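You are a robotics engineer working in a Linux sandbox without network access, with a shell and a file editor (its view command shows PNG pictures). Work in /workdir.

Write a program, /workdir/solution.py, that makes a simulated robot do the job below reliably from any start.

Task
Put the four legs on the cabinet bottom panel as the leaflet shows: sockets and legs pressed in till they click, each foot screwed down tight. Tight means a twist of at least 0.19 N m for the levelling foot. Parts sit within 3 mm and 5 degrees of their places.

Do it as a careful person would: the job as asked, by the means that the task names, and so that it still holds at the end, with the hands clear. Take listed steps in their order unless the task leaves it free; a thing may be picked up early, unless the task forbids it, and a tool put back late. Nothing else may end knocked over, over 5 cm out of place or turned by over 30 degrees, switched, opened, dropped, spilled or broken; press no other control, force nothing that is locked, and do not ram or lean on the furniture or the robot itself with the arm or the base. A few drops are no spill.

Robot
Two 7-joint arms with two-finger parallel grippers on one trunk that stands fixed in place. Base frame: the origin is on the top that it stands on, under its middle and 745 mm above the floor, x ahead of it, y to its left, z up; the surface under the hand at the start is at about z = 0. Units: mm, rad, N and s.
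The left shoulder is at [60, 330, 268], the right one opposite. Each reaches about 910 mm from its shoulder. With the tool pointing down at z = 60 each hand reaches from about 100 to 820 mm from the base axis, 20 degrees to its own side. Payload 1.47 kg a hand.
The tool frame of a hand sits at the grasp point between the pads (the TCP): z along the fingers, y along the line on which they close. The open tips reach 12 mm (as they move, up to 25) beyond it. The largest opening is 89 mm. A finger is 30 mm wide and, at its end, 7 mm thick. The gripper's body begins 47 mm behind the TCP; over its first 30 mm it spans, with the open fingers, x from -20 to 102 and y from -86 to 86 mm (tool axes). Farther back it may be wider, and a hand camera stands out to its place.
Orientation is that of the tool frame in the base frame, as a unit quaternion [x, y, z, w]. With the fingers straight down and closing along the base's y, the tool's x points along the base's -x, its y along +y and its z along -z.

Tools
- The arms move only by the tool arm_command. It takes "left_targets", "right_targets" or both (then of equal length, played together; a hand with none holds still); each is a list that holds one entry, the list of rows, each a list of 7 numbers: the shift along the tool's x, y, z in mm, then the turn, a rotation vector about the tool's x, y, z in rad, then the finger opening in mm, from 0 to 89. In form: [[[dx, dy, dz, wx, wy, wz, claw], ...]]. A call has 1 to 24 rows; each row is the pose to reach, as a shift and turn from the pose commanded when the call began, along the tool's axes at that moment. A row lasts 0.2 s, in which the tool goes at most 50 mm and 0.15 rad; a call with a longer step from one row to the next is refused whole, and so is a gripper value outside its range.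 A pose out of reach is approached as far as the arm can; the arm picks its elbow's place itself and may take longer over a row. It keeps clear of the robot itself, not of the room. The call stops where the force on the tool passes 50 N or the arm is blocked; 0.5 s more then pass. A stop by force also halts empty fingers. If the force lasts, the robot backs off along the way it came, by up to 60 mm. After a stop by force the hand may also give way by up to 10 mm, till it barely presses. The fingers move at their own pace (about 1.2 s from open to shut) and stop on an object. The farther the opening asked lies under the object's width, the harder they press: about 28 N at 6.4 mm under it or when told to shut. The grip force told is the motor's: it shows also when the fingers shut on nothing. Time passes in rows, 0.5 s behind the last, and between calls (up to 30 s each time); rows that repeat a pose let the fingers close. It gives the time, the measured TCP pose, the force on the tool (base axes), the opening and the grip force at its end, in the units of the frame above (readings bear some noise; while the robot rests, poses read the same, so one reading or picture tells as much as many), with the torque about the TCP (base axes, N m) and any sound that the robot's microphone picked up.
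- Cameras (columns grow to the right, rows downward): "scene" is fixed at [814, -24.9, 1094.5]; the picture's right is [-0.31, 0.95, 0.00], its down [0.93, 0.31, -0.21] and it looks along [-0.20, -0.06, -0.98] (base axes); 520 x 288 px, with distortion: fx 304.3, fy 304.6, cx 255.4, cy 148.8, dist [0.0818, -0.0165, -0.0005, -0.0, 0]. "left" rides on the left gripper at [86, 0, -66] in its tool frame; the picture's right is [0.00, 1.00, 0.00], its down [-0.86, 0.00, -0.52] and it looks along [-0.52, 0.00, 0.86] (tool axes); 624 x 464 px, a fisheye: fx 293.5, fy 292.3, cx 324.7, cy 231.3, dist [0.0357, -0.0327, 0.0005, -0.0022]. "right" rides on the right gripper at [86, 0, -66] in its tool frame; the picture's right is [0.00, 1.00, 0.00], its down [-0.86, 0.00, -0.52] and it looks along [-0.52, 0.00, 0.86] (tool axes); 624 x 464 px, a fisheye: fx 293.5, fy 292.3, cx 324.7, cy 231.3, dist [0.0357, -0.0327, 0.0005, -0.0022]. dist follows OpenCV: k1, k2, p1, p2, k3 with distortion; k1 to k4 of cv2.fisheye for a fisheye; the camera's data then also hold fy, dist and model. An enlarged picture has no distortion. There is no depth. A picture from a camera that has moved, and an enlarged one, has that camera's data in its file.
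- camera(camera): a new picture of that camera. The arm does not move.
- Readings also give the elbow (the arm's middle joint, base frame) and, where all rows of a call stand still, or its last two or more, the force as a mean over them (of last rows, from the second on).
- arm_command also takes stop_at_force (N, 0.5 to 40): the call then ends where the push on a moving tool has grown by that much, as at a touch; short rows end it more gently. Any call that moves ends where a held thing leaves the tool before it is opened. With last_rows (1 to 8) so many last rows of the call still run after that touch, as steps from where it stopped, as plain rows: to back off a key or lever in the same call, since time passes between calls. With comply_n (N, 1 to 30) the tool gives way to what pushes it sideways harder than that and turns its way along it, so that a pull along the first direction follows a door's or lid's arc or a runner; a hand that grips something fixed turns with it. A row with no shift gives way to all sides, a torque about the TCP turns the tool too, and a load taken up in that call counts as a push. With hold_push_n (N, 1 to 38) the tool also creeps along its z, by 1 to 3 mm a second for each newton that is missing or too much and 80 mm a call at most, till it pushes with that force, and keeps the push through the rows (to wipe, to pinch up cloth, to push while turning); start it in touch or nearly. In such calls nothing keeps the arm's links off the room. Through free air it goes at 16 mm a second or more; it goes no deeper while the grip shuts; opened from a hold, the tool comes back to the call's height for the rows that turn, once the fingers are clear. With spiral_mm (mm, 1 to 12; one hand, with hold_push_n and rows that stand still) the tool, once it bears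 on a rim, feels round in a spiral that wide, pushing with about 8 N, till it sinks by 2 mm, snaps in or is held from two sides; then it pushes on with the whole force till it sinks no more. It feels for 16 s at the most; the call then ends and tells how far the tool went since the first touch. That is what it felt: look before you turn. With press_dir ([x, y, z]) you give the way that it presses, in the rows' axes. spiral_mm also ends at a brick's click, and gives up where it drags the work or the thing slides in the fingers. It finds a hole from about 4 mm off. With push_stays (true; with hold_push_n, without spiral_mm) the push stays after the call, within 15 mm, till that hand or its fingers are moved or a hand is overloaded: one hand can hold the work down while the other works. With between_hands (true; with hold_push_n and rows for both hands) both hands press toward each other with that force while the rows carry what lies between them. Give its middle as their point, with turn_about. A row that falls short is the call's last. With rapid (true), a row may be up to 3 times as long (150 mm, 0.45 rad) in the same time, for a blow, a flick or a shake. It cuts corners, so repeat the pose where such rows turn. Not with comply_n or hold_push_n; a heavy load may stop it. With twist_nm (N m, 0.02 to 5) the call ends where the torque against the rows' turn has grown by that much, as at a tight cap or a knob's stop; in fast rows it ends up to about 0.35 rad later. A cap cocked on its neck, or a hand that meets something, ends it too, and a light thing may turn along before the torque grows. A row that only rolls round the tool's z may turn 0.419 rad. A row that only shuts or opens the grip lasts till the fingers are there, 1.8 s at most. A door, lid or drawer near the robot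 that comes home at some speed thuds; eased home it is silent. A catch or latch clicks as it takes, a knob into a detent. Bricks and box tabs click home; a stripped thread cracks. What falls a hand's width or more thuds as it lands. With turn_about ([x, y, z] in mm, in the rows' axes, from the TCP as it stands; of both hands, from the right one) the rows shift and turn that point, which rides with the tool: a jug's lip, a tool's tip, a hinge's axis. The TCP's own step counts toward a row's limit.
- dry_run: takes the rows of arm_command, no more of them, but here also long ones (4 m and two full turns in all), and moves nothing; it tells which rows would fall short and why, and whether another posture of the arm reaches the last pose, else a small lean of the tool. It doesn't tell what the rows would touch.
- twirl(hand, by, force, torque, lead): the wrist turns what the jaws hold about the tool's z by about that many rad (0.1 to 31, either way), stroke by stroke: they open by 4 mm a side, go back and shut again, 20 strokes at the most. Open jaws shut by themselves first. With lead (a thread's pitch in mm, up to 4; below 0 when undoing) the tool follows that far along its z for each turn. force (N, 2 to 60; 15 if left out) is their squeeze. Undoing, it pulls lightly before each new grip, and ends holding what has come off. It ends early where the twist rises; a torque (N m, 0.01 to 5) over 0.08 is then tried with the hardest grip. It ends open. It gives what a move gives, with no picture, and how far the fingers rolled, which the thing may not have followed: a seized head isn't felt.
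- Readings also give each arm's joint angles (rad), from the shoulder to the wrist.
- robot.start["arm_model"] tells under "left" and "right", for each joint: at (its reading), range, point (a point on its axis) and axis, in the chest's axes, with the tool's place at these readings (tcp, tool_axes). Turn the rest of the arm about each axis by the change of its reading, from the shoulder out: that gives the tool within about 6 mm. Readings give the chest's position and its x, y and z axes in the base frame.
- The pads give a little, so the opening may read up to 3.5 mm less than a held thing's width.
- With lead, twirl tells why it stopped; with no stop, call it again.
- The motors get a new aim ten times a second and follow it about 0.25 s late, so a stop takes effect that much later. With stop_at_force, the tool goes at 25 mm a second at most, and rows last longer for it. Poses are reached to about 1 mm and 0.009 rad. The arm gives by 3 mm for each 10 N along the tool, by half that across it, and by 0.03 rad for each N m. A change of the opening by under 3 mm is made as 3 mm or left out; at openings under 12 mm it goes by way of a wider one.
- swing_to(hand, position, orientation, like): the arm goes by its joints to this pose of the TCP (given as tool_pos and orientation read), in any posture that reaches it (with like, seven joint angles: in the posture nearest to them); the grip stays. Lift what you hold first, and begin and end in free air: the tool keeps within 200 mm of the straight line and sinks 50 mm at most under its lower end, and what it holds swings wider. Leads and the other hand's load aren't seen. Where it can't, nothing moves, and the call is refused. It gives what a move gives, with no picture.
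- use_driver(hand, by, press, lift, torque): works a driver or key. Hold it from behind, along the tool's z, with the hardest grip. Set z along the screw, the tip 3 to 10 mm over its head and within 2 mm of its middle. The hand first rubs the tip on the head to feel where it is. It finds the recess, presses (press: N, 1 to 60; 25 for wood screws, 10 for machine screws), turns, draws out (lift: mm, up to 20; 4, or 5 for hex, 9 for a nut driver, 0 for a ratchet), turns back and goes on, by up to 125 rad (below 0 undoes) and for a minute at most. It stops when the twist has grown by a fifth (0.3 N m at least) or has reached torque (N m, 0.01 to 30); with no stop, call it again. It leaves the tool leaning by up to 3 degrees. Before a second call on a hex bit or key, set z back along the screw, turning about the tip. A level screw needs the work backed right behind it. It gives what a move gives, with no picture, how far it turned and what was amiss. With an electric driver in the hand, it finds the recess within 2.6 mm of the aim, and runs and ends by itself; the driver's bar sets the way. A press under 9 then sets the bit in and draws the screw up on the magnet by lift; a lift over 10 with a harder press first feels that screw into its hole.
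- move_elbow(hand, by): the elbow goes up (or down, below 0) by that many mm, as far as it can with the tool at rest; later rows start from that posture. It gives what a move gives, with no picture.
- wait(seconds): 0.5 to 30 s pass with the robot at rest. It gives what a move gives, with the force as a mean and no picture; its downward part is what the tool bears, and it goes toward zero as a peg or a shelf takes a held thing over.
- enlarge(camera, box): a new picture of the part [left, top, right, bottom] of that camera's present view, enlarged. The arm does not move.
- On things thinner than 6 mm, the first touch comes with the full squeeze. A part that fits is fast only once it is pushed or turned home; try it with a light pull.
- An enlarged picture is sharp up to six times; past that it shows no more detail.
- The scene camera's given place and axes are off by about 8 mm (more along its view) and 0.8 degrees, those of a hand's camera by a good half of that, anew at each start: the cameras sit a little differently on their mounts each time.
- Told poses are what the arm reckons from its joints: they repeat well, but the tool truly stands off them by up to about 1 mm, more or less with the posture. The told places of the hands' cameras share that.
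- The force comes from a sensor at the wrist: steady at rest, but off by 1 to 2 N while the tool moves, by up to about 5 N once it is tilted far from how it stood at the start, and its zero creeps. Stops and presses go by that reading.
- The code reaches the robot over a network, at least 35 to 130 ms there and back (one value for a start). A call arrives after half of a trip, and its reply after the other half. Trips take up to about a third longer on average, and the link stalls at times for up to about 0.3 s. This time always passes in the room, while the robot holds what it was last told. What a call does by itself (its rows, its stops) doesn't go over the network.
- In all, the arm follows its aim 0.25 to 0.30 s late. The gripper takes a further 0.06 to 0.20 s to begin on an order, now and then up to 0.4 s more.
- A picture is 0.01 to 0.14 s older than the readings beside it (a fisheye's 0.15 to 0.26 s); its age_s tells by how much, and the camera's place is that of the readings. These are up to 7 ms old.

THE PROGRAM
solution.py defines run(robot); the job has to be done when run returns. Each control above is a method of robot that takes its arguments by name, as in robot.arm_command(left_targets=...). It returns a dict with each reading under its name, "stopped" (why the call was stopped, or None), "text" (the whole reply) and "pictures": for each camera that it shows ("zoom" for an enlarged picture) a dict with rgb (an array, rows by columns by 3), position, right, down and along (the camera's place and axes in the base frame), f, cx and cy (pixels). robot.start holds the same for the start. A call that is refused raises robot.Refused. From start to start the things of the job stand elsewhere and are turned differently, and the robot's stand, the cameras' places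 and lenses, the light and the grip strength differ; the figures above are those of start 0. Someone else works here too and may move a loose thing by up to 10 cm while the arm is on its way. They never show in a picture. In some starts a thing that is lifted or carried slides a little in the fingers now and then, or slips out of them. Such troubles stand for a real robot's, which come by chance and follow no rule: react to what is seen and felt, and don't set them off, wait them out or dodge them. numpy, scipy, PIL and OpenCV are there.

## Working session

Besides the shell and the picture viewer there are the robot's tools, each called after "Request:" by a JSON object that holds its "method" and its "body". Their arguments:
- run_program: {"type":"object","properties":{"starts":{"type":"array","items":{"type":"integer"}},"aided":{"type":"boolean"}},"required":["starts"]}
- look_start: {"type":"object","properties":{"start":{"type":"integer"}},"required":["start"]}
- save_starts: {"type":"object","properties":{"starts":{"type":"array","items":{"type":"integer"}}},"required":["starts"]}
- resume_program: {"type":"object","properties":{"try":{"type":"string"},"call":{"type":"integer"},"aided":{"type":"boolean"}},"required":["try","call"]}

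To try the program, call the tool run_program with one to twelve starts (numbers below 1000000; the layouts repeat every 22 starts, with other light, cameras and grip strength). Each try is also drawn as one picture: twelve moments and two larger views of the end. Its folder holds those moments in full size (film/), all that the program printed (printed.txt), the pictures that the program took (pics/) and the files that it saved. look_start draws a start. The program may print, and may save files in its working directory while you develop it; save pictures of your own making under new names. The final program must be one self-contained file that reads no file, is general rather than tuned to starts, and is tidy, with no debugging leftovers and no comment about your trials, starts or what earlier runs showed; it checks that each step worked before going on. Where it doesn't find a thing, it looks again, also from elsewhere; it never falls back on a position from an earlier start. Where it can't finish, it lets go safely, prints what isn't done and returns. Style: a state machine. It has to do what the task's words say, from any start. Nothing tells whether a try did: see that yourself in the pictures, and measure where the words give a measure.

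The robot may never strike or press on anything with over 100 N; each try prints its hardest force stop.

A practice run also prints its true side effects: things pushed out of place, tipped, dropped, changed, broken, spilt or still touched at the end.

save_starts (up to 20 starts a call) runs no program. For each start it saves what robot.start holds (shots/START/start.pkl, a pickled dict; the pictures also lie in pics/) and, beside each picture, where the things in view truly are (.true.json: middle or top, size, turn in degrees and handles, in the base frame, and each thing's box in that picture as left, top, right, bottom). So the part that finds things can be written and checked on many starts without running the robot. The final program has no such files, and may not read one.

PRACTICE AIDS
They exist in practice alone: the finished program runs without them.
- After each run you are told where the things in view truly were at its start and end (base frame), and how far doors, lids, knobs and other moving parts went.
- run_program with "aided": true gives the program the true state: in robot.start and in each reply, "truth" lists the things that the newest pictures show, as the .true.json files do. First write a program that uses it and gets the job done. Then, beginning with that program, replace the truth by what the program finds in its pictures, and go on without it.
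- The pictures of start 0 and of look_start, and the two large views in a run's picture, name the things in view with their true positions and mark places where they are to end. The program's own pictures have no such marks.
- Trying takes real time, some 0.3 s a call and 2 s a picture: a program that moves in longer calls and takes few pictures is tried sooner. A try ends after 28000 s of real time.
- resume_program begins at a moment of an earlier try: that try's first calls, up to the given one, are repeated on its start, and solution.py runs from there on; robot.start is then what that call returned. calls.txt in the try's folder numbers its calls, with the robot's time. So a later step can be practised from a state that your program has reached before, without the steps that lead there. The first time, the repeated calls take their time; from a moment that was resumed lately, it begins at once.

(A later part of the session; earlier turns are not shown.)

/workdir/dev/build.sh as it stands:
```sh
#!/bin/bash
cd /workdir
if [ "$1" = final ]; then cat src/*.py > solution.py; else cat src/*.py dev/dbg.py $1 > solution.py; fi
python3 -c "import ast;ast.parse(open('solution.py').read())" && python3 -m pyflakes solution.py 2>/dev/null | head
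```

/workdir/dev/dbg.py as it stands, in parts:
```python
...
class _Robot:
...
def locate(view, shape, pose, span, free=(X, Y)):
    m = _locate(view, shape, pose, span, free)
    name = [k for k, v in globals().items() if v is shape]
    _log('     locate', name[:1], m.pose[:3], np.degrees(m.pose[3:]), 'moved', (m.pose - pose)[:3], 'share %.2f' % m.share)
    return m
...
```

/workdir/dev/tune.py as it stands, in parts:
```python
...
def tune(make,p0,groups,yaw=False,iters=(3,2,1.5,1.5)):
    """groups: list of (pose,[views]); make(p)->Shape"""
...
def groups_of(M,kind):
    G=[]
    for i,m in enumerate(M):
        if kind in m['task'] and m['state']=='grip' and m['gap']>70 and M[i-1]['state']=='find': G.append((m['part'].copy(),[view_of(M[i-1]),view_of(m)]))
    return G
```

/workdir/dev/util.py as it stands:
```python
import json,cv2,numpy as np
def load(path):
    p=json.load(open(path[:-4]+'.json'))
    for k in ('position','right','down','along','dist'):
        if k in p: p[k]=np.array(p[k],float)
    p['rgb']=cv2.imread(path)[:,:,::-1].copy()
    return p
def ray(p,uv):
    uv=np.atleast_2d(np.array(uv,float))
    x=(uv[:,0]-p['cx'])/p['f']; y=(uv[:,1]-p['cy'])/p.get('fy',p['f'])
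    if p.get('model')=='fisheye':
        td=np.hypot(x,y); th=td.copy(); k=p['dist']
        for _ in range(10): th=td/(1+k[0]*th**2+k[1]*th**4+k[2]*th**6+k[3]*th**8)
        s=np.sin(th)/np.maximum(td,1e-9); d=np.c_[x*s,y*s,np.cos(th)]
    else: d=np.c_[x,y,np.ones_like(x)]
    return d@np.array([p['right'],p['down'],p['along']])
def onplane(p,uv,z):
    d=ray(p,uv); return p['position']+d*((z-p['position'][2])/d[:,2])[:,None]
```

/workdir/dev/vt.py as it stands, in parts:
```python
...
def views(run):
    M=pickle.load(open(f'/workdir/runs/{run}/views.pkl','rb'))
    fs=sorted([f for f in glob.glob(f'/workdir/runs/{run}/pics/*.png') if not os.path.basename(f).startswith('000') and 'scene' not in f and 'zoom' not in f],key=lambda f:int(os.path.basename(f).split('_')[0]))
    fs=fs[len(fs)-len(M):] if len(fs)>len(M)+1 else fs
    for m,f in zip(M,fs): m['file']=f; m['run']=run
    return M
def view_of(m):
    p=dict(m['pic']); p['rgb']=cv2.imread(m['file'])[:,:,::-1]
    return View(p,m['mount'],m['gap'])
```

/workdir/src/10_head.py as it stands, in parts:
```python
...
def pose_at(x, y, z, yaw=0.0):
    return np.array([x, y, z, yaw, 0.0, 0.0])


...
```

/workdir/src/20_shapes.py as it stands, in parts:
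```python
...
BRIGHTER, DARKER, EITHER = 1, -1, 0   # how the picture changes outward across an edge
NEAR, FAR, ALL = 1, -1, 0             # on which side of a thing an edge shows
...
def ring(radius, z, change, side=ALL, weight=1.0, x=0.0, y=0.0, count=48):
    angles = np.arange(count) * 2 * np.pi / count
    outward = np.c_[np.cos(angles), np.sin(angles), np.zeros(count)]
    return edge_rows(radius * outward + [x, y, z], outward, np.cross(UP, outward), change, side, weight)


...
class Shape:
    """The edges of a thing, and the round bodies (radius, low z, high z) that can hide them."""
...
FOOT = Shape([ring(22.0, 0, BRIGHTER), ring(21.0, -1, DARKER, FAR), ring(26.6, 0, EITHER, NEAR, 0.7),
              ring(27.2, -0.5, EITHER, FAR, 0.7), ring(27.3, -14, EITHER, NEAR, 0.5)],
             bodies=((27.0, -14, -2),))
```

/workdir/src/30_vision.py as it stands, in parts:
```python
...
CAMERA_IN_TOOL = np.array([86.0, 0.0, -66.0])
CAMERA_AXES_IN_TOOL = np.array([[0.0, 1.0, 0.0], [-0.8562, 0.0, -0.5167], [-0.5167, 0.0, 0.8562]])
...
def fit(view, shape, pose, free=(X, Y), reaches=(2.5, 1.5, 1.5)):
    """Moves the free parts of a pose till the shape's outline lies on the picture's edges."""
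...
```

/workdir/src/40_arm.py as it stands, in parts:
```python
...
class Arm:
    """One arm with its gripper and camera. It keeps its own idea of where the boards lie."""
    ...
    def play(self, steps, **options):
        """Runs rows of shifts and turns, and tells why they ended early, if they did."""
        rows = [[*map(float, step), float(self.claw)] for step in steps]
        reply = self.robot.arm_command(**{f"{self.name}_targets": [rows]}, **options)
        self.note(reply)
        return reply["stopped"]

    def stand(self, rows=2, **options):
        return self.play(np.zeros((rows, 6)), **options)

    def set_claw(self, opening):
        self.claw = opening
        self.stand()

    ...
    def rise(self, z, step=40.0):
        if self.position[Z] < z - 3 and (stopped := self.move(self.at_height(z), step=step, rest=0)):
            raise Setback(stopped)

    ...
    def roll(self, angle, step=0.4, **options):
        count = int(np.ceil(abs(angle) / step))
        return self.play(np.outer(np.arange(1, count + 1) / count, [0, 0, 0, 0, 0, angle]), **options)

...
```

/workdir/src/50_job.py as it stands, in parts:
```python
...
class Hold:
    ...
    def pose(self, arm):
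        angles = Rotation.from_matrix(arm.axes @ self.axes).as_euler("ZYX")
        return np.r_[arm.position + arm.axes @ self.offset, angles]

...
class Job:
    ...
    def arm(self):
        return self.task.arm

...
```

View /tmp/m.png

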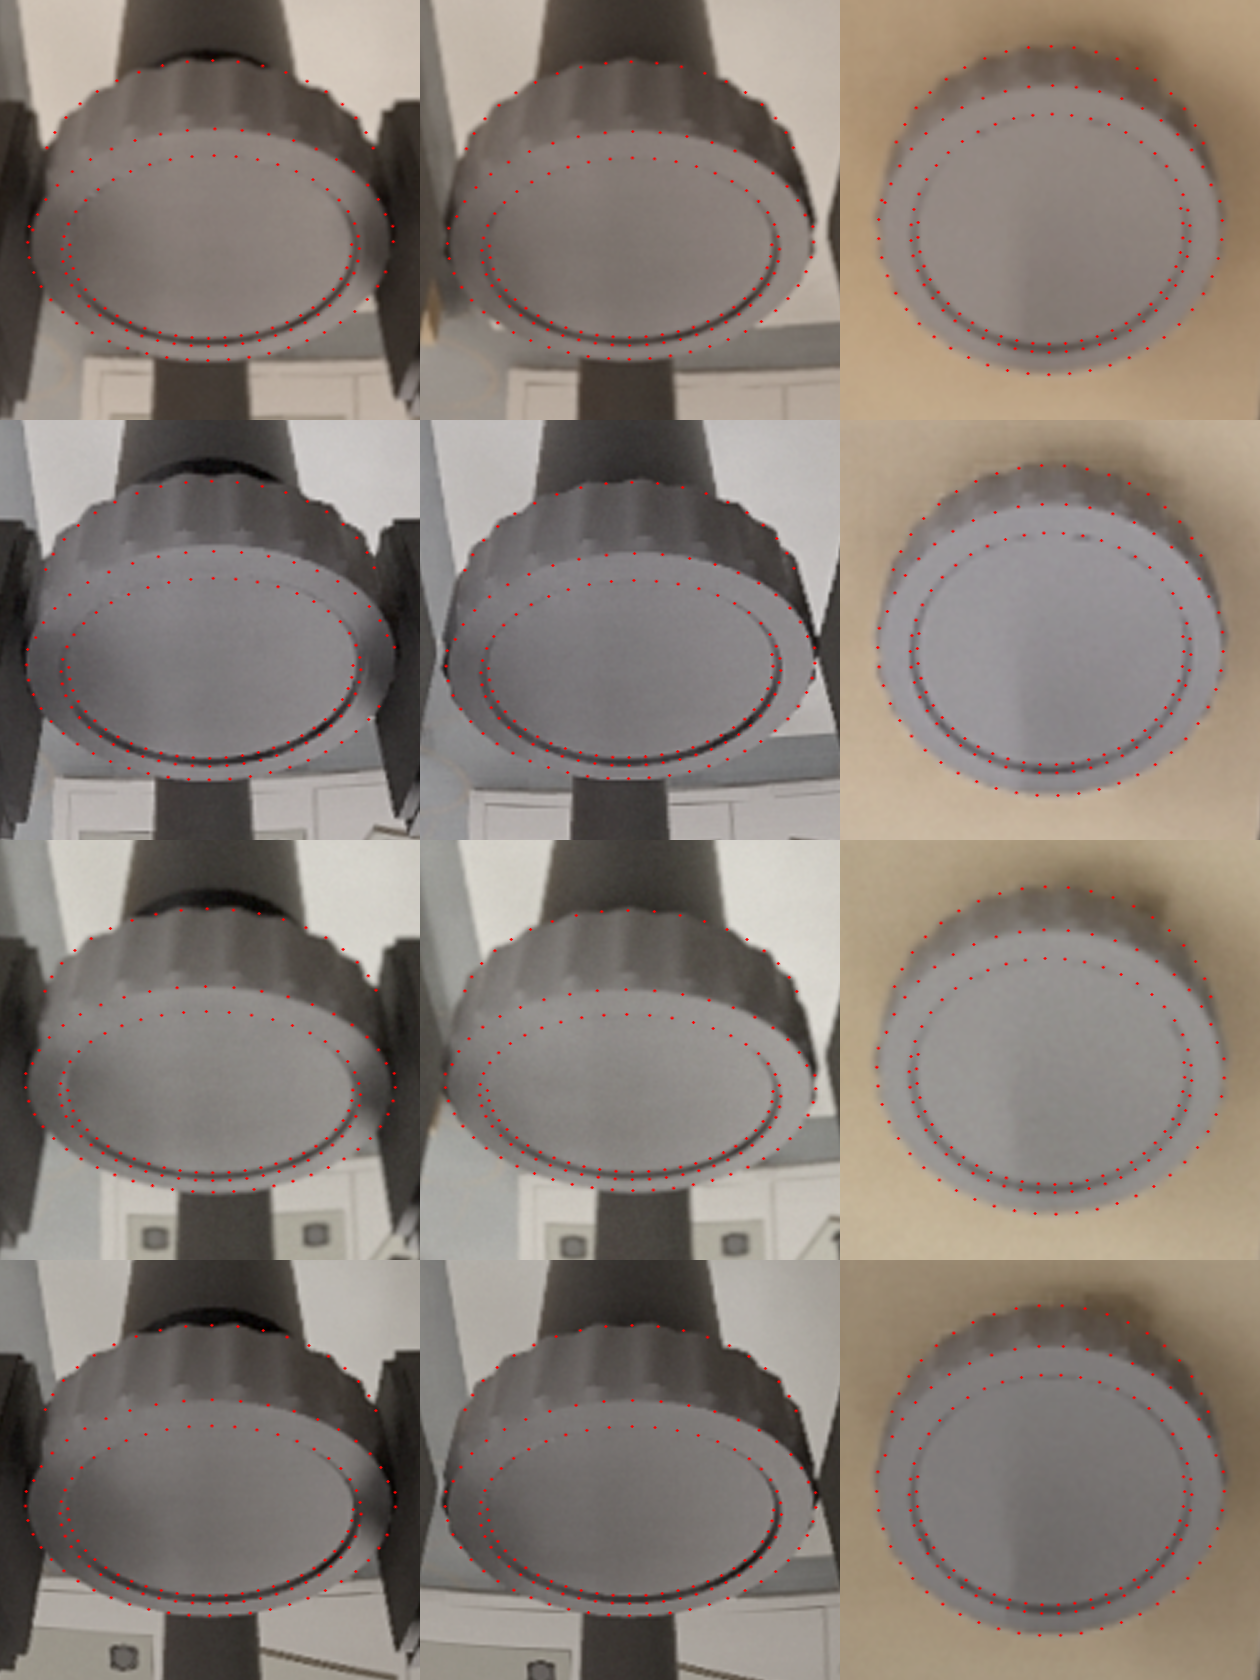

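```bash
cd /workdir && cat > /tmp/a.py <<'EOF'
exec(open('/workdir/dev/tune.py').read())
G=[];MM={}
for run in ('033_start26','033_start27','033_start28','033_start29','033_start30'):
    MM[run]=M=views(run); G+=groups_of(M,'foot')
def make(p):
    return Shape([ring(p[0], 0, BRIGHTER,FAR), ring(p[1], p[2], DARKER, FAR), ring(p[3], p[4], DARKER, NEAR, 0.7),
              ring(p[5], p[6], EITHER, FAR, 0.7), ring(p[7], p[8], EITHER, NEAR, 0.5)], bodies=((26.0, -14, -2),))
print(len(G))
p,_=tune(make,[22,21,-1,26.6,0,27.2,-.5,27.3,-14],G,iters=(2,1.5,1.5))
F2=make(p)
for run,M in MM.items():
  for m in M:
    if 'foot' in m['task'] and (m['state'] in('set_foot','tighten','aim') or (m['state']=='grip' and m['gap']<60)):
        v=view_of(m); o=[]
        for S in (FOOT,F2):
            if m['state']!='tighten': pose=pose_at(*(m['position']+m['axes']@m['hold'][0]))
            else: pose=pose_at(*m['seat'][:2],150.25)
            r=locate(v,S,pose,3); r2=fit(v,S,r.pose,(X,Y,Z))
            o+=[m['axes'].T@(r.pose[:3]-m['position']),round(r.share,2),m['axes'].T@(r2.pose[:3]-m['position'])]
        print(run[-2:],m['call'],m['task'][4:],m['state'],*o)
EOF
python3 /tmp/a.py
```

```text
15
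2 [ 22.17  20.87  -0.58  26.59   0.35  27.08  -0.26  27.55 -13.41] 0.28062748706469487
1.5 [ 22.16  20.88  -0.59  26.6    0.36  27.05  -0.23  27.64 -13.37] 0.27444578262376207
1.5 [ 22.15  20.88  -0.61  26.6    0.35  26.96  -0.16  27.67 -13.4 ] 0.2682666519985878
26 268 far left foot grip [-0.66  0.46  1.3 ] 0.72 [-0.78  0.46  1.39] [-0.38  0.42  1.3 ] 0.81 [-0.61  0.44  1.47]
26 272 far left foot aim [-0.52  0.33  1.3 ] 0.77 [-0.64  0.35  1.4 ] [-0.27  0.29  1.3 ] 0.82 [-0.6   0.33  1.56]
26 274 far left foot aim [-0.89  0.49  1.3 ] 0.74 [-0.75  0.46  1.19] [-0.62  0.43  1.3 ] 0.82 [-0.71  0.44  1.37]
26 276 far left foot set_foot [-0.49  0.63  1.3 ] 0.77 [-0.54  0.64  1.34] [-0.23  0.63  1.3 ] 0.82 [-0.56  0.66  1.55]
26 312 far left foot tighten [-1.06 -0.47 -0.85] 0.87 [-0.5  -0.53 -1.3 ] [-0.81 -0.5  -0.85] 0.9 [-0.54 -0.51 -1.06]
26 314 far left foot tighten [ 0.69  0.8  -0.55] 0.87 [ 0.72  0.8  -0.58] [ 0.95  0.79 -0.55] 0.91 [ 0.74  0.81 -0.37]
26 316 far left foot tighten [-0.08 -0.76 -0.95] 0.91 [-0.15 -0.75 -0.89] [ 0.17 -0.76 -0.95] 0.9 [-0.16 -0.74 -0.68]
26 318 far left foot tighten [ 0.53  0.72 -0.85] 0.87 [ 0.6   0.71 -0.91] [ 0.78  0.7  -0.85] 0.91 [ 0.6   0.71 -0.69]
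26 320 far left foot tighten [-0.26 -0.54 -0.75] 0.87 [-0.23 -0.54 -0.77] [ 0.   -0.54 -0.75] 0.9 [-0.23 -0.52 -0.56]
26 322 far left foot tighten [-0.23 -0.59 -0.75] 0.86 [-0.2  -0.6  -0.78] [ 0.03 -0.61 -0.75] 0.88 [-0.22 -0.58 -0.55]
26 344 near left foot grip [-0.49  0.28  1.4 ] 0.7 [-0.24  0.25  1.21] [-0.21  0.25  1.4 ] 0.84 [-0.06  0.24  1.29]
26 348 near left foot aim [-0.07  0.48  1.4 ] 0.75 [-0.09  0.48  1.43] [0.18 0.41 1.4 ] 0.81 [-0.05  0.42  1.59]
26 350 near left foot aim [-0.13  0.58  1.4 ] 0.8 [0.17 0.56 1.14] [0.11 0.53 1.4 ] 0.83 [0.21 0.52 1.32]
26 352 near left foot set_foot [0.28 0.57 1.4 ] 0.79 [0.18 0.58 1.49] [0.55 0.5  1.4 ] 0.83 [0.16 0.55 1.7 ]
26 386 near left foot tighten [ 0.66  0.34 -0.85] 0.85 [ 0.5   0.35 -0.73] [ 0.92  0.32 -0.85] 0.88 [ 0.5   0.34 -0.52]
26 388 near left foot tighten [-0.58  0.26 -0.65] 0.82 [-0.29  0.24 -0.89] [-0.31  0.22 -0.65] 0.88 [-0.23  0.22 -0.71]
26 408 far right foot grip [-0.47  0.1   0.3 ] 0.79 [-0.22  0.1   0.1 ] [-0.18  0.1   0.3 ] 0.92 [-0.04  0.11  0.19]
26 412 far right foot aim [-0.21  0.26  0.3 ] 0.72 [-1.02  0.29  0.82] [0.07 0.37 0.31] 0.76 [-1.17  0.33  1.11]
26 415 far right foot aim [-0.5   0.05  0.31] 0.77 [-0.12  0.02  0.03] [-0.23  0.04  0.3 ] 0.81 [-0.21  0.04  0.29]
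26 417 far right foot set_foot [-0.81  0.03  0.31] 0.78 [-0.48 -0.    0.06] [-0.55  0.01  0.31] 0.8 [-0.58  0.01  0.33]
26 449 far right foot tighten [-0.32 -0.16 -1.35] 0.84 [-0.   -0.17 -1.58] [-0.04 -0.17 -1.35] 0.83 [ 0.03 -0.17 -1.4 ]
26 469 near right foot grip [ 0.04 -0.31  0.6 ] 0.81 [ 0.15 -0.31  0.51] [ 0.32 -0.33  0.6 ] 0.9 [ 0.24 -0.34  0.66]
26 473 near right foot aim [-0.23  0.4   0.6 ] 0.67 [-0.14  0.42  0.53] [0.1  0.38 0.6 ] 0.68 [0.07 0.37 0.62]
26 476 near right foot aim [0.05 0.19 0.6 ] 0.66 [-0.29  0.18  0.86] [0.4  0.15 0.6 ] 0.67 [-0.02  0.12  0.93]
26 478 near right foot set_foot [-0.06  0.25  0.6 ] 0.66 [-0.19  0.24  0.71] [0.29 0.23 0.6 ] 0.67 [-0.03  0.22  0.83]
26 507 near right foot tighten [ 0.47  0.03 -1.55] 0.77 [ 0.51  0.04 -1.57] [ 0.81  0.06 -1.55] 0.76 [ 0.88  0.06 -1.6 ]
27 252 far left foot grip [-0.27  0.51 -0.1 ] 0.57 [ 1.01  0.34 -0.95] [ 0.05  0.45 -0.1 ] 0.72 [ 0.96  0.34 -0.72]
27 256 far left foot aim [-1.02  0.12 -0.1 ] 0.64 [ 1.    0.04 -1.37] [-0.74  0.06 -0.1 ] 0.78 [ 1.15  0.01 -1.26]
27 258 far left foot aim [-1.14  0.31 -0.1 ] 0.64 [ 0.83  0.25 -1.32] [-0.81  0.27 -0.1 ] 0.74 [ 0.96  0.23 -1.2 ]
27 260 far left foot set_foot [-0.88  0.51 -0.1 ] 0.61 [ 1.23  0.47 -1.43] [-0.56  0.48 -0.1 ] 0.76 [ 1.33  0.45 -1.28]
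27 294 far left foot tighten [-0.74  0.18 -1.75] 0.82 [ 0.05  0.15 -2.42] [-0.6   0.18 -1.75] 0.95 [ 0.02  0.14 -2.2 ]
27 315 near left foot grip [-1.35  0.57  0.2 ] 0.64 [-0.33  0.46 -0.47] [-1.01  0.54  0.2 ] 0.78 [-0.31  0.45 -0.29]
27 319 near left foot aim [-0.97  0.28  0.2 ] 0.72 [-0.67  0.22 -0.03] [-0.72  0.23  0.2 ] 0.79 [-0.56  0.21  0.09]
27 321 near left foot aim [-0.66  0.18  0.2 ] 0.74 [-0.01  0.07 -0.3 ] [-0.44  0.11  0.2 ] 0.82 [ 0.1   0.08 -0.17]
27 323 near left foot set_foot [-0.69  0.2   0.2 ] 0.77 [-0.13  0.13 -0.23] [-0.44  0.15  0.2 ] 0.82 [ 0.01  0.11 -0.11]
27 360 near left foot tighten [-0.26  0.56 -1.75] 0.74 [ 0.75  0.51 -2.47] [-0.07  0.54 -1.76] 0.8 [ 0.89  0.5  -2.35]
27 362 near left foot tighten [ 0.24 -0.59 -1.75] 0.81 [ 0.92 -0.67 -2.26] [ 0.46 -0.66 -1.75] 0.82 [ 1.06 -0.7  -2.15]
27 364 near left foot tighten [-0.69  0.59 -1.85] 0.79 [ 0.22  0.56 -2.51] [-0.5   0.57 -1.85] 0.85 [ 0.29  0.55 -2.35]
27 366 near left foot tighten [-0.03 -0.14 -1.85] 0.71 [ 1.12 -0.36 -2.67] [ 0.12 -0.33 -1.85] 0.74 [ 1.24 -0.39 -2.55]
28 259 far left foot grip [-0.36  0.7   0.2 ] 0.62 [ 0.64  0.74 -0.5 ] [-0.1   0.69  0.2 ] 0.73 [ 0.5   0.68 -0.19]
28 263 far left foot aim [-0.75  0.34  0.2 ] 0.64 [ 0.29  0.39 -0.49] [-0.44  0.28  0.2 ] 0.71 [ 0.17  0.29 -0.18]
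28 265 far left foot aim [-0.8   0.55  0.2 ] 0.66 [ 0.43  0.64 -0.6 ] [-0.5   0.54  0.2 ] 0.71 [ 0.67  0.53 -0.52]
28 267 far left foot set_foot [-0.7   0.61  0.2 ] 0.66 [ 0.29  0.66 -0.43] [-0.39  0.56  0.2 ] 0.74 [ 0.18  0.58 -0.14]
28 299 far left foot tighten [-0.35 -0.03 -0.25] 0.83 [ 0.14 -0.08 -0.62] [-0.1  -0.04 -0.25] 0.82 [ 0.15 -0.05 -0.43]
29 269 far left foot grip [-0.13  0.48  0.4 ] 0.68 [-0.19  0.49  0.44] [0.22 0.48 0.4 ] 0.79 [-0.04  0.5   0.56]
29 273 far left foot aim [0.01 0.31 0.4 ] 0.74 [-0.33  0.35  0.62] [0.38 0.3  0.4 ] 0.74 [-0.26  0.35  0.8 ]
29 276 far left foot aim [-0.05  0.57  0.4 ] 0.73 [-0.45  0.62  0.66] [0.29 0.54 0.4 ] 0.79 [-0.16  0.58  0.69]
29 278 far left foot set_foot [-0.3   0.36  0.4 ] 0.75 [-0.6   0.39  0.58] [0.05 0.32 0.4 ] 0.8 [-0.37  0.33  0.66]
29 309 far left foot tighten [ 0.12 -0.06 -1.35] 0.8 [ 0.49 -0.09 -1.59] [ 0.47 -0.07 -1.35] 0.89 [ 0.61 -0.07 -1.44]
29 329 near left foot grip [-0.47 -0.02  0.9 ] 0.66 [-1.11  0.04  1.32] [-0.12 -0.02  0.9 ] 0.77 [-0.88  0.05  1.4 ]
29 333 near left foot aim [-0.35  0.44  0.9 ] 0.68 [-1.32  0.57  1.49] [0.04 0.45 0.9 ] 0.7 [-0.97  0.51  1.5 ]
29 335 near left foot aim [-0.16  0.25  0.9 ] 0.68 [-0.64  0.3   1.21] [0.2  0.19 0.9 ] 0.75 [-0.47  0.27  1.32]
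29 337 near left foot set_foot [-0.57  0.32  0.9 ] 0.68 [-0.58  0.32  0.91] [-0.24  0.27  0.9 ] 0.75 [-0.47  0.29  1.06]
29 369 near left foot tighten [ 0.73  0.89 -0.75] 0.75 [ 0.27  0.94 -0.44] [ 1.08  0.85 -0.75] 0.82 [ 0.45  0.93 -0.33]
29 371 near left foot tighten [-0.14 -0.07 -0.85] 0.76 [-0.45 -0.03 -0.65] [ 0.21 -0.1  -0.85] 0.82 [-0.21 -0.07 -0.57]
29 393 far right foot grip [-0.35  0.76  0.9 ] 0.74 [0.19 0.78 0.49] [-0.15  0.69  0.9 ] 0.82 [0.23 0.72 0.68]
29 397 far right foot aim [-0.19  0.47  0.9 ] 0.67 [0.34 0.46 0.56] [0.16 0.42 0.9 ] 0.72 [0.81 0.37 0.5 ]
29 401 far right foot aim [-0.42  0.34  0.9 ] 0.7 [0.1  0.32 0.55] [-0.13  0.26  0.9 ] 0.7 [0.58 0.24 0.49]
29 403 far right foot set_foot [-0.78  0.82  0.89] 0.66 [0.01 0.78 0.3 ] [-0.66  0.75  0.9 ] 0.72 [0.54 0.67 0.2 ]
29 440 far right foot tighten [-0.05 -0.17 -2.15] 0.7 [ 0.71 -0.28 -2.7 ] [ 0.14 -0.26 -2.15] 0.75 [ 0.88 -0.3  -2.58]
29 459 near right foot grip [-1.16  1.07  1.1 ] 0.72 [-0.64  1.13  0.71] [-0.95  1.03  1.1 ] 0.79 [-0.74  1.04  0.97]
29 463 near right foot aim [-0.48  0.59  1.1 ] 0.62 [-0.74  0.6   1.26] [-0.1   0.51  1.1 ] 0.61 [0.82 0.54 0.57]
29 465 near right foot aim [-0.91  0.55  1.1 ] 0.63 [-0.72  0.6   0.98] [-0.56  0.51  1.1 ] 0.6 [0.08 0.49 0.73]
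29 468 near right foot aim [-1.09  0.45  1.1 ] 0.61 [-1.05  0.47  1.08] [-0.76  0.45  1.1 ] 0.59 [0.14 0.42 0.6 ]
29 470 near right foot aim [-0.97  0.41  1.1 ] 0.67 [-0.9   0.43  1.06] [-0.63  0.38  1.1 ] 0.62 [0.07 0.35 0.71]
29 472 near right foot set_foot [-1.62  0.64  1.1 ] 0.65 [-1.09  0.72  0.75] [-1.37  0.78  1.1 ] 0.67 [-1.31  0.79  1.06]
29 508 near right foot tighten [ 0.87 -0.14 -0.95] 0.78 [ 0.96 -0.13 -1.02] [ 1.14 -0.1  -0.95] 0.75 [ 0.97 -0.12 -0.82]
30 249 far left foot grip [-0.98 -0.52  0.51] 0.72 [-0.91 -0.54  0.46] [-0.72 -0.57  0.51] 0.75 [-1.   -0.53  0.71]
30 253 far left foot aim [-1.51 -0.58  0.5 ] 0.76 [-1.98 -0.5   0.81] [-1.15 -0.62  0.5 ] 0.81 [-1.61 -0.58  0.8 ]
30 255 far left foot aim [-1.41 -0.4   0.5 ] 0.74 [-1.32 -0.42  0.44] [-1.08 -0.45  0.5 ] 0.81 [-1.1  -0.45  0.51]
30 257 far left foot set_foot [-1.36 -0.25  0.5 ] 0.78 [-1.76 -0.2   0.75] [-1.03 -0.23  0.5 ] 0.81 [-1.63 -0.21  0.88]
30 288 far left foot tighten [-0.18  0.27 -0.75] 0.87 [ 0.01  0.25 -0.9 ] [ 0.12  0.24 -0.75] 0.85 [ 0.11  0.24 -0.74]
30 307 near left foot grip [-0.59 -0.35  0.5 ] 0.72 [-0.52 -0.37  0.45] [-0.34 -0.38  0.5 ] 0.75 [-0.7  -0.31  0.75]
30 311 near left foot aim [ 0.05 -0.44  0.5 ] 0.71 [-0.52 -0.35  0.89] [ 0.4  -0.51  0.5 ] 0.75 [-0.09 -0.44  0.82]
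30 313 near left foot aim [-0.4  -0.33  0.5 ] 0.76 [-0.56 -0.32  0.6 ] [-0.07 -0.39  0.5 ] 0.83 [-0.36 -0.34  0.67]
30 315 near left foot set_foot [-0.48 -0.24  0.5 ] 0.73 [-0.15 -0.29  0.28] [-0.2  -0.27  0.5 ] 0.77 [-0.03 -0.3   0.4 ]
30 348 near left foot tighten [ 0.35  0.27 -0.85] 0.83 [ 0.02  0.31 -0.58] [ 0.69  0.23 -0.85] 0.78 [-0.03  0.29 -0.35]
30 371 far right foot grip [ 0.19 -0.64  1.3 ] 0.77 [ 0.36 -0.67  1.17] [ 0.47 -0.66  1.3 ] 0.85 [ 0.48 -0.66  1.29]
30 375 far right foot aim [ 0.38 -0.02  1.3 ] 0.74 [ 0.39 -0.02  1.29] [ 0.67 -0.03  1.3 ] 0.78 [ 0.42 -0.    1.48]
30 378 far right foot aim [ 0.19 -0.31  1.3 ] 0.72 [ 0.45 -0.35  1.1 ] [ 0.49 -0.34  1.3 ] 0.82 [ 0.56 -0.34  1.25]
30 381 far right foot aim [ 0.2  -0.51  1.3 ] 0.74 [ 0.17 -0.51  1.32] [ 0.49 -0.54  1.3 ] 0.8 [ 0.28 -0.51  1.46]
30 383 far right foot aim [ 0.51 -0.46  1.3 ] 0.74 [ 0.57 -0.47  1.25] [ 0.79 -0.47  1.3 ] 0.81 [ 0.64 -0.46  1.41]
30 385 far right foot set_foot [ 0.07 -0.61  1.3 ] 0.75 [ 0.16 -0.62  1.23] [ 0.35 -0.6   1.3 ] 0.83 [ 0.26 -0.6   1.37]
30 417 far right foot tighten [ 0.1   1.37 -0.15] 0.76 [-0.1   1.39  0.02] [ 0.39  1.33 -0.15] 0.84 [-0.02  1.37  0.18]
30 419 far right foot tighten [ 0.31 -0.44 -0.35] 0.77 [ 0.42 -0.44 -0.45] [ 0.6  -0.47 -0.35] 0.86 [ 0.53 -0.48 -0.3 ]
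30 421 far right foot tighten [-0.59  0.76 -0.45] 0.74 [-0.59  0.76 -0.44] [-0.29  0.73 -0.45] 0.88 [-0.47  0.73 -0.3 ]
30 423 far right foot tighten [ 0.1  -0.27 -0.45] 0.73 [ 0.03 -0.26 -0.4 ] [ 0.4  -0.31 -0.45] 0.85 [ 0.15 -0.31 -0.25]
30 443 near right foot grip [-0.69 -0.35  0.7 ] 0.73 [-0.93 -0.31  0.88] [-0.39 -0.29  0.7 ] 0.84 [-0.85 -0.27  1.02]
30 447 near right foot aim [-1.11 -0.07  0.7 ] 0.72 [-1.13 -0.06  0.72] [-0.79 -0.11  0.7 ] 0.78 [-0.83 -0.11  0.73]
30 449 near right foot aim [-0.74 -0.34  0.7 ] 0.72 [-1.08 -0.26  0.94] [-0.41 -0.35  0.7 ] 0.81 [-0.76 -0.31  0.95]
30 451 near right foot set_foot [-1.09 -0.25  0.7 ] 0.74 [-1.03 -0.26  0.66] [-0.75 -0.3   0.7 ] 0.8 [-0.73 -0.31  0.69]
30 487 near right foot tighten [ 0.14  0.1  -2.05] 0.8 [ 0.35  0.08 -2.23] [ 0.39  0.08 -2.05] 0.9 [ 0.37  0.08 -2.04]
```

```bash
cd /workdir && cat > /tmp/a.py <<'EOF'
exec(open('/workdir/dev/tune.py').read())
import re
MM={}
for run in ('033_start26','033_start27','033_start28','033_start29','033_start30'):
    MM[run]=M=views(run)
def make(p):
    return Shape([ring(p[0], 0, BRIGHTER,FAR), ring(p[1], p[2], DARKER, FAR), ring(p[3], p[4], DARKER, NEAR, 0.7),
              ring(p[5], p[6], EITHER, FAR, 0.7), ring(p[7], p[8], EITHER, NEAR, 0.5)], bodies=((26.0, -14, -2),))
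F2=make([22.15,20.88,-.6,26.6,.35,26.96,-.16,27.67,-13.4])
print(MM[run][5]['pic'])
for run,M in MM.items():
  log=open(f'/workdir/runs/{run}/log.txt').read()
  for task in ('far left foot','near left foot','far right foot','near right foot'):
    o=[];t=[];c=None
    for m in M:
     if task in m['task'] and (m['state'] in('set_foot','tighten','aim') or (m['state']=='grip' and m['gap']<60)):
        v=view_of(m)
        if m['state']!='tighten': pose=pose_at(*(m['position']+m['axes']@m['hold'][0]))
        else: pose=pose_at(*m['seat'][:2],150.25); c=m['call']
        r=locate(v,F2,pose,3); r2=fit(v,F2,r.pose,(X,Y,Z))
        q=CAMERA_IN_TOOL+CAMERA_AXES_IN_TOOL.T@v.told_axes@(r2.pose[:3]-v.told_origin)
        (t if m['state']=='tighten' else o).append(q[1])
    if c: 
        l=re.findall(rf'#(?:{c+1}|{c+2}) .*(F\[.*?\]).*?j7 \S+ (.*)',log); b=re.findall(rf'#{c-1} .*(F\[.*?\])',log)
        print(run[-2:],task,np.array(o),'tighten',round(t[-1]-o[-1],2),b,l)
EOF
python3 /tmp/a.py
```

```text
{'position': array([497.6, -87.6, 325.9]), 'right': array([-1.  , -0.08,  0.  ]), 'down': array([-0.07,  0.85,  0.52]), 'along': array([-0.04,  0.52, -0.85]), 'f': 293.5, 'cx': 324.7, 'cy': 231.3, 'fy': 292.3, 'dist': array([ 0.04, -0.03,  0.  , -0.  ]), 'model': 'fisheye', 'age_s': 0.182}
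26 far left foot [0.24 0.28 0.28 0.27] tighten -1.0 ['F[0.4, 0.3, 0.1]'] [('F[0.0, 0.1, 0.2]', ' '), ('F[0.1, 0.1, 0.7]', ' ')]
26 near left foot [0.23 0.23 0.21 0.22] tighten -0.13 ['F[0.4, 0.3, 0.1]'] [('F[0.0, 3.1, 0.8]', ' '), ('F[0.4, 1.0, 0.2]', ' ')]
26 far right foot [-0.01  0.17 -0.06 -0.06] tighten -0.49 ['F[-0.2, -0.3, -0.1]'] [('F[-0.2, 0.2, 0.2]', ' '), ('F[0.0, -0.5, 0.3]', ' ')]
26 near right foot [0.02 0.02 0.03 0.08] tighten -0.02 ['F[0.0, 0.0, 0.2]'] [('F[0.1, 0.1, 0.4]', ' '), ('F[0.1, -0.4, 0.3]', ' ')]
27 far left foot [0.2  0.18 0.19 0.2 ] tighten 0.03 ['F[-0.2, -0.5, 0.1]'] [('F[-0.2, -0.4, 0.4]', ' '), ('F[-0.2, -0.7, 0.1]', ' ')]
27 near left foot [0.27 0.4  0.18 0.18] tighten -0.74 ['F[0.0, -0.3, 0.3]'] [('F[-0.2, -0.5, 0.4]', ' HEARD pop'), ('F[0.0, -0.5, 0.3]', ' ')]
28 far left foot [ 0.04 -0.02 -0.04  0.  ] tighten -0.79 ['F[1.0, 0.1, 0.1]'] [('F[1.8, 2.8, 0.4]', ' '), ('F[-0.3, 2.2, 0.7]', ' ')]
29 far left foot [-0.14 -0.12 -0.12 -0.11] tighten -0.45 ['F[-0.5, 0.3, 0.0]'] [('F[-0.7, 0.1, 0.1]', ' '), ('F[-0.4, -0.1, -0.5]', ' ')]
29 near left foot [-0.11  0.02 -0.12 -0.13] tighten -0.23 ['F[-0.7, 0.5, 0.4]'] [('F[-0.5, 0.5, 0.3]', ' '), ('F[-0.5, 0.0, -0.1]', ' ')]
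29 far right foot [0.66 0.52 0.49 0.51] tighten -0.75 ['F[0.3, -0.3, 0.2]'] [('F[-1.3, 1.5, 0.8]', ' '), ('F[-1.6, 1.8, 0.8]', ' ')]
29 near right foot [0.55 0.29 0.43 0.41 0.39 0.53] tighten -0.67 ['F[0.0, -0.3, 0.3]'] [('F[-0.3, -0.3, 0.2]', ' HEARD pop'), ('F[0.6, -0.2, 0.3]', ' ')]
30 far left foot [0.17 0.24 0.24 0.25] tighten 0.29 ['F[0.2, 0.3, 0.0]'] [('F[-0.4, 0.3, 2.6]', ' '), ('F[-0.1, 0.4, 3.0]', ' ')]
30 near left foot [0.23 0.27 0.31 0.3 ] tighten 0.29 ['F[0.3, 0.1, -0.1]'] [('F[-0.2, 0.4, 3.0]', ' '), ('F[-0.8, 0.4, 2.5]', ' ')]
30 far right foot [0.2  0.24 0.22 0.25 0.22 0.2 ] tighten 0.01 ['F[-0.4, -0.3, 0.6]'] [('F[-0.6, -0.4, 0.6]', ' '), ('F[-0.4, -0.4, 0.1]', ' ')]
30 near right foot [0.27 0.34 0.31 0.29] tighten 0.43 ['F[-0.5, -0.6, 0.2]'] [('F[-0.5, -0.6, 0.2]', ' HEARD pop'), ('F[-0.1, -0.5, 0.4]', ' ')]
```

```bash
cd /workdir && cat > /tmp/x.py <<'EOF'
def run(robot):
    robot=_Robot(robot); arm=Arm(robot,'left'); arm.claw=0
    arm.stand()
    for f in (5,12,23):
        arm.stand(5,hold_push_n=f,comply_n=1.5)
        if 'snap' in arm.sounds: break
    arm.stand(5,hold_push_n=1,comply_n=1)
    for i in range(6):
        arm.roll(0.05)
    arm.set_claw(68)
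    arm.rise(200,step=25)
EOF
dev/build.sh /tmp/x.py
```

```text
(no output)
```

Request:
{"method": "resume_program", "body": {"try": "033_start27", "call": 366}}

```text
start 27: the program ran to its end; ended at 492 s after 13 calls; force stops 0; side effects: none; picture: runs/037_start27/film.png
truly, at the start (base frame, mm): leg socket middle [580.0, -471.0, 31.0], turned 90.0 degrees; cabinet leg middle [390.0, -471.0, 59.0], turned 90.0 degrees; levelling foot middle [485.0, -471.0, 27.0], turned 90.0 degrees; leg socket middle [580.0, -379.0, 31.0], turned 90.0 degrees; cabinet leg middle [390.0, -379.0, 59.0], turned 90.0 degrees; levelling foot middle [485.0, -379.0, 27.0], turned 90.0 degrees; leg socket middle [556.0, 238.0, 31.0], turned 87.0 degrees; cabinet leg middle [366.0, 248.0, 59.0], turned 87.0 degrees; levelling foot middle [461.0, 243.0, 27.0], turned 87.0 degrees; leg socket middle [560.0, 330.0, 31.0], turned 87.0 degrees; cabinet leg middle [371.0, 340.0, 59.0], turned 87.0 degrees; levelling foot middle [465.0, 335.0, 27.0], turned 87.0 degrees; leg holder middle [485.0, -425.0, 11.0], turned 90.0 degrees; leg holder middle [463.0, 289.0, 11.0], turned 87.0 degrees; cabinet bottom panel middle [485.0, -75.0, 9.0], turned 90.0 degrees; cabinet base leaflet middle [189.0, -37.0, 133.0], turned 91.0 degrees
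truly, at the end (base frame, mm): leg socket middle [405.0, -245.0, 27.0], turned 90.0 degrees; cabinet leg middle [405.0, -245.0, 79.0], turned 90.0 degrees; levelling foot middle [485.0, -471.0, 27.0], turned 90.0 degrees; leg socket middle [565.0, -245.0, 27.0], turned 90.0 degrees; cabinet leg middle [565.0, -245.0, 79.0], turned 90.0 degrees; levelling foot middle [485.0, -379.0, 27.0], turned 90.0 degrees; leg socket middle [565.0, 95.0, 27.0], turned 90.0 degrees; cabinet leg middle [565.0, 95.0, 79.0], turned 90.0 degrees; levelling foot middle [565.0, 95.0, 129.0], turned 93.0 degrees; leg socket middle [405.0, 94.0, 27.0], turned 90.0 degrees; cabinet leg middle [404.0, 94.0, 79.0], turned 73.0 degrees; levelling foot middle [404.0, 94.0, 129.0], turned 95.0 degrees; cabinet base leaflet middle [189.0, -37.0, 133.0], turned 91.0 degrees; cabinet bottom panel middle [485.0, -75.0, 9.0], turned 90.0 degrees; leg holder middle [463.0, 289.0, 11.0], turned 87.0 degrees; leg holder middle [485.0, -425.0, 11.0], turned 90.0 degrees
heard pop   # 1
```

```bash
cd /workdir && cat runs/037_start27/log.txt | sed -E "s/ +/ /g; s/0\. /0 /g" | cut -c1-250
```

```text
 #1 479.0 l n2 [0 0 0 0 0 0 0.] -> [402.7, 94.5, 148.6] tilt[0 6] F[-0.3, -0.5, 0.3] T[0.04, 0.01, 0.01] g55.4 j7 0.58 HEARD pop
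 #2 480.5 l n5 [0 0 0 0 0 0 0.] {'hold_push_n': 5, 'comply_n': 1.5} -> [403.0, 94.5, 148.6] tilt[-2 6] F[-0.4, -0.5, 4.0] T[0.05, 0.03, -0.01] g55.4 j7 0.58 
 #3 482.1 l n5 [0 0 0 0 0 0 0.] {'hold_push_n': 12, 'comply_n': 1.5} -> [403.3, 94.2, 148.5] tilt[-2 8] F[-1.0, 1.0, 11.0] T[0.06, -0.01, 0.0] g55.4 j7 0.58 
 #4 483.6 l n5 [0 0 0 0 0 0 0.] {'hold_push_n': 23, 'comply_n': 1.5} -> [403.6, 94.2, 148.6] tilt[4 6] F[-1.3, 0.1, 21.4] T[0.11, -0.08, 0.01] g55.4 j7 0.58 
 #5 485.2 l n5 [0 0 0 0 0 0 0.] {'hold_push_n': 1, 'comply_n': 1} -> [400.9, 95.7, 148.9] tilt[ 2 -4] F[0.9, -1.5, 2.8] T[-0.02, -0.05, 0.0] g55.4 j7 0.57 
 #6 486.0 l n1 [0 0 0 0 0 0.05 0 ] -> [401.0, 95.7, 148.9] tilt[ 0 -4] F[1.7, -2.3, 2.3] T[-0.07, -0.16, 0.03] g55.4 j7 0.52 
 #7 486.8 l n1 [0 0 0 0 0 0.05 0 ] -> [400.7, 96.2, 149.0] tilt[ 4 -8] F[1.3, -1.8, 3.3] T[-0.02, -0.12, 0.03] g55.4 j7 0.47 
 #8 487.5 l n1 [0 0 0 0 0 0.05 0 ] -> [401.3, 95.9, 148.9] tilt[-4 -4] F[1.0, -1.7, 2.7] T[-0.01, -0.11, 0.02] g55.4 j7 0.42 
 #9 488.3 l n1 [0 0 0 0 0 0.05 0 ] -> [400.9, 96.2, 149.0] tilt[ 1 -6] F[1.2, -1.6, 3.5] T[-0.03, -0.1, 0.03] g55.4 j7 0.36 
 #10 489.1 l n1 [0 0 0 0 0 0.05 0 ] -> [401.1, 96.2, 149.0] tilt[ 0 -4] F[1.8, -2.0, 2.6] T[-0.07, -0.17, 0.02] g55.4 j7 0.32 
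 #11 489.8 l n1 [0 0 0 0 0 0.05 0 ] -> [401.1, 96.2, 149.0] tilt[-1 -4] F[1.7, -2.0, 2.7] T[-0.05, -0.18, 0.02] g55.4 j7 0.27 
 #12 491.2 l n2 [ 0 0 0 0 0 0 68.] -> [400.9, 96.3, 147.7] tilt[-1 -4] F[0.0, -0.4, 0.3] T[0.06, 0.01, -0.01] g68.4 j7 0.27 HEARD snap
 #13 492.3 l n3 [ 0.03 0.21 -52.3 0 0 0 68. ] -> [400.6, 96.3, 200.1] tilt[-4 1] F[0.5, -0.2, 0.3] T[0.05, 0.09, 0.0] g68.0 j7 0.25 
```

```bash
cd /workdir && cat > /tmp/a.py <<'EOF'
exec(open('/workdir/dev/vt.py').read())
nm={'socket':'leg socket','leg':'cabinet leg','foot':'levelling foot'}
for r in sorted(glob.glob('/workdir/runs/03[23]_*')):
    M=views(os.path.basename(r)); out=[];last=None
    for m in M:
        if m['hold'] is None: continue
        k=m['task'].split()[-1]
        t=[t for t in m['truth'] if t[0]==nm[k]]
        if not t: continue
        t=min(t,key=lambda t:np.linalg.norm(np.array(t[1])-m['position']))
        d=np.array(t[1])-m['position']
        if m['state']=='grip': last=d
        elif last is not None and (np.abs(d-last).max()>1.9 or t[3]>0): out.append((m['call'],k,(d-last).round(0).tolist(),t[3]))
    print(r[-7:],len(M),out)
EOF
python3 /tmp/a.py
```

```text
start22 63 [(74, 'socket', [-1.0, -1.0, 0.0], 2), (77, 'socket', [-1.0, -1.0, 0.0], 3), (106, 'socket', [-1.0, 0.0, 0.0], 2), (110, 'socket', [-1.0, -0.0, 0.0], 2), (225, 'leg', [1.0, -0.0, -0.0], 1)]
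start23 59 [(177, 'leg', [0.0, -0.0, -0.0], 1)]
start24 52 [(77, 'socket', [-0.0, 0.0, 1.0], 2), (79, 'socket', [-0.0, 1.0, 1.0], 2), (130, 'socket', [-1.0, -0.0, 0.0], 3), (132, 'socket', [-1.0, -1.0, -0.0], 2), (161, 'socket', [-0.0, 0.0, 1.0], 1), (164, 'socket', [-1.0, -1.0, -6.0], 16), (166, 'socket', [-1.0, 0.0, -9.0], 11), (169, 'socket', [-1.0, 0.0, -9.0], 11), (175, 'socket', [-1.0, 0.0, -8.0], 12), (180, 'socket', [-2.0, 1.0, -6.0], 22), (182, 'socket', [-3.0, 0.0, -6.0], 22), (186, 'socket', [-2.0, 0.0, -5.0], 20), (190, 'socket', [-2.0, 0.0, -240.0], 0)]
start25 55 [(71, 'socket', [-1.0, 0.0, 1.0], 1), (76, 'socket', [-1.0, -0.0, 1.0], 1), (149, 'socket', [-1.0, -0.0, 0.0], 2), (152, 'socket', [-3.0, -3.0, -7.0], 23), (154, 'socket', [-2.0, -3.0, -9.0], 24), (156, 'socket', [-3.0, -3.0, -13.0], 20), (159, 'socket', [-3.0, -3.0, -13.0], 21), (162, 'socket', [-3.0, -3.0, -13.0], 21), (164, 'socket', [-2.0, -3.0, -13.0], 20), (166, 'socket', [-3.0, -2.0, -15.0], 19), (169, 'socket', [-2.0, -2.0, -15.0], 19), (172, 'socket', [-2.0, -3.0, -15.0], 19), (174, 'socket', [-3.0, -2.0, -15.0], 19), (176, 'socket', [-3.0, -2.0, -14.0], 19), (177, 'socket', [-3.0, -2.0, -14.0], 19), (179, 'socket', [56.0, 24.0, -213.0], 35)]
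start26 108 [(77, 'socket', [-1.0, 1.0, 2.0], 0), (80, 'socket', [-1.0, 0.0, 2.0], 0), (412, 'foot', [-0.0, -1.0, 0.0], 1)]
start27 84 [(66, 'socket', [-1.0, -0.0, -0.0], 1), (186, 'leg', [-1.0, 1.0, -0.0], 1), (210, 'leg', [-0.0, -0.0, 1.0], 1), (215, 'leg', [-1.0, -0.0, 0.0], 1), (233, 'leg', [-1.0, -0.0, -0.0], 1), (235, 'leg', [-0.0, -0.0, 0.0], 1), (319, 'foot', [0.0, -0.0, 0.0], 1)]
start28 73 [(174, 'leg', [0.0, -0.0, -0.0], 1), (192, 'leg', [-1.0, 0.0, -0.0], 1), (195, 'leg', [0.0, 0.0, -1.0], 1), (242, 'leg', [0.0, 0.0, -0.0], 1), (263, 'foot', [-1.0, 1.0, 1.0], 1), (265, 'foot', [-0.0, 1.0, 1.0], 1), (267, 'foot', [-0.0, 1.0, 1.0], 1)]
start29 102 [(78, 'socket', [-1.0, -0.0, 1.0], 3), (84, 'socket', [-1.0, -0.0, -0.0], 3), (114, 'socket', [0.0, 0.0, -0.0], 1), (231, 'leg', [-0.0, -0.0, -1.0], 1), (233, 'leg', [-0.0, -0.0, -1.0], 1), (251, 'leg', [-1.0, 0.0, -1.0], 1), (253, 'leg', [0.0, -1.0, -0.0], 1), (333, 'foot', [1.0, -0.0, -0.0], 1), (397, 'foot', [-0.0, 0.0, -0.0], 1), (401, 'foot', [-0.0, -0.0, 0.0], 1), (403, 'foot', [-0.0, -0.0, 0.0], 1), (463, 'foot', [0.0, 0.0, 1.0], 1), (465, 'foot', [-0.0, 1.0, 1.0], 1), (468, 'foot', [-0.0, 1.0, 1.0], 1), (470, 'foot', [-0.0, 0.0, 0.0], 1), (472, 'foot', [0.0, 0.0, 1.0], 1)]
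start30 102 [(163, 'leg', [1.0, -0.0, -0.0], 1), (182, 'leg', [-0.0, -0.0, -0.0], 1), (184, 'leg', [-1.0, -0.0, -1.0], 1), (311, 'foot', [-0.0, 1.0, 0.0], 1), (313, 'foot', [-0.0, 1.0, 0.0], 1), (315, 'foot', [-0.0, 0.0, 1.0], 1), (447, 'foot', [1.0, 1.0, 1.0], 1), (449, 'foot', [1.0, 1.0, 1.0], 1), (451, 'foot', [1.0, 1.0, 1.0], 1)]
start31 20 [(64, 'socket', [-2.0, -3.0, -110.0], 1), (67, 'socket', [-1.0, -3.0, -239.0], 0)]
```

```bash
cd /workdir && cat > /tmp/x.py <<'EOF'
def run(robot):
    r0=robot
    robot=_Robot(robot); arm=Arm(robot,'left'); arm.claw=68
    arm.rise(200)
    def s(tag,row):
        arm.play([row,row]); a=arm.position.copy(); arm.stand(2)
        print(tag,a,arm.position,np.round(arm.axes[:2,2]*1000),round(arm.wrist,3))
    for i in range(10): s('y',[0,.25,0,0,0,0])
    for i in range(6): s('-y',[0,-.25,0,0,0,0])
    for i in range(6): s('rx',[0,0,0,.003,0,0])
    for i in range(6): s('-rx',[0,0,0,-.003,0,0])
    for i in range(6): s('z',[0,0,.5,0,0,0])
    for i in range(6): s('roll',[0,0,0,0,0,.1])
    rep=r0.camera(camera='left'); print([k for k in rep])
EOF
dev/build.sh /tmp/x.py
```

```text
(no output)
```

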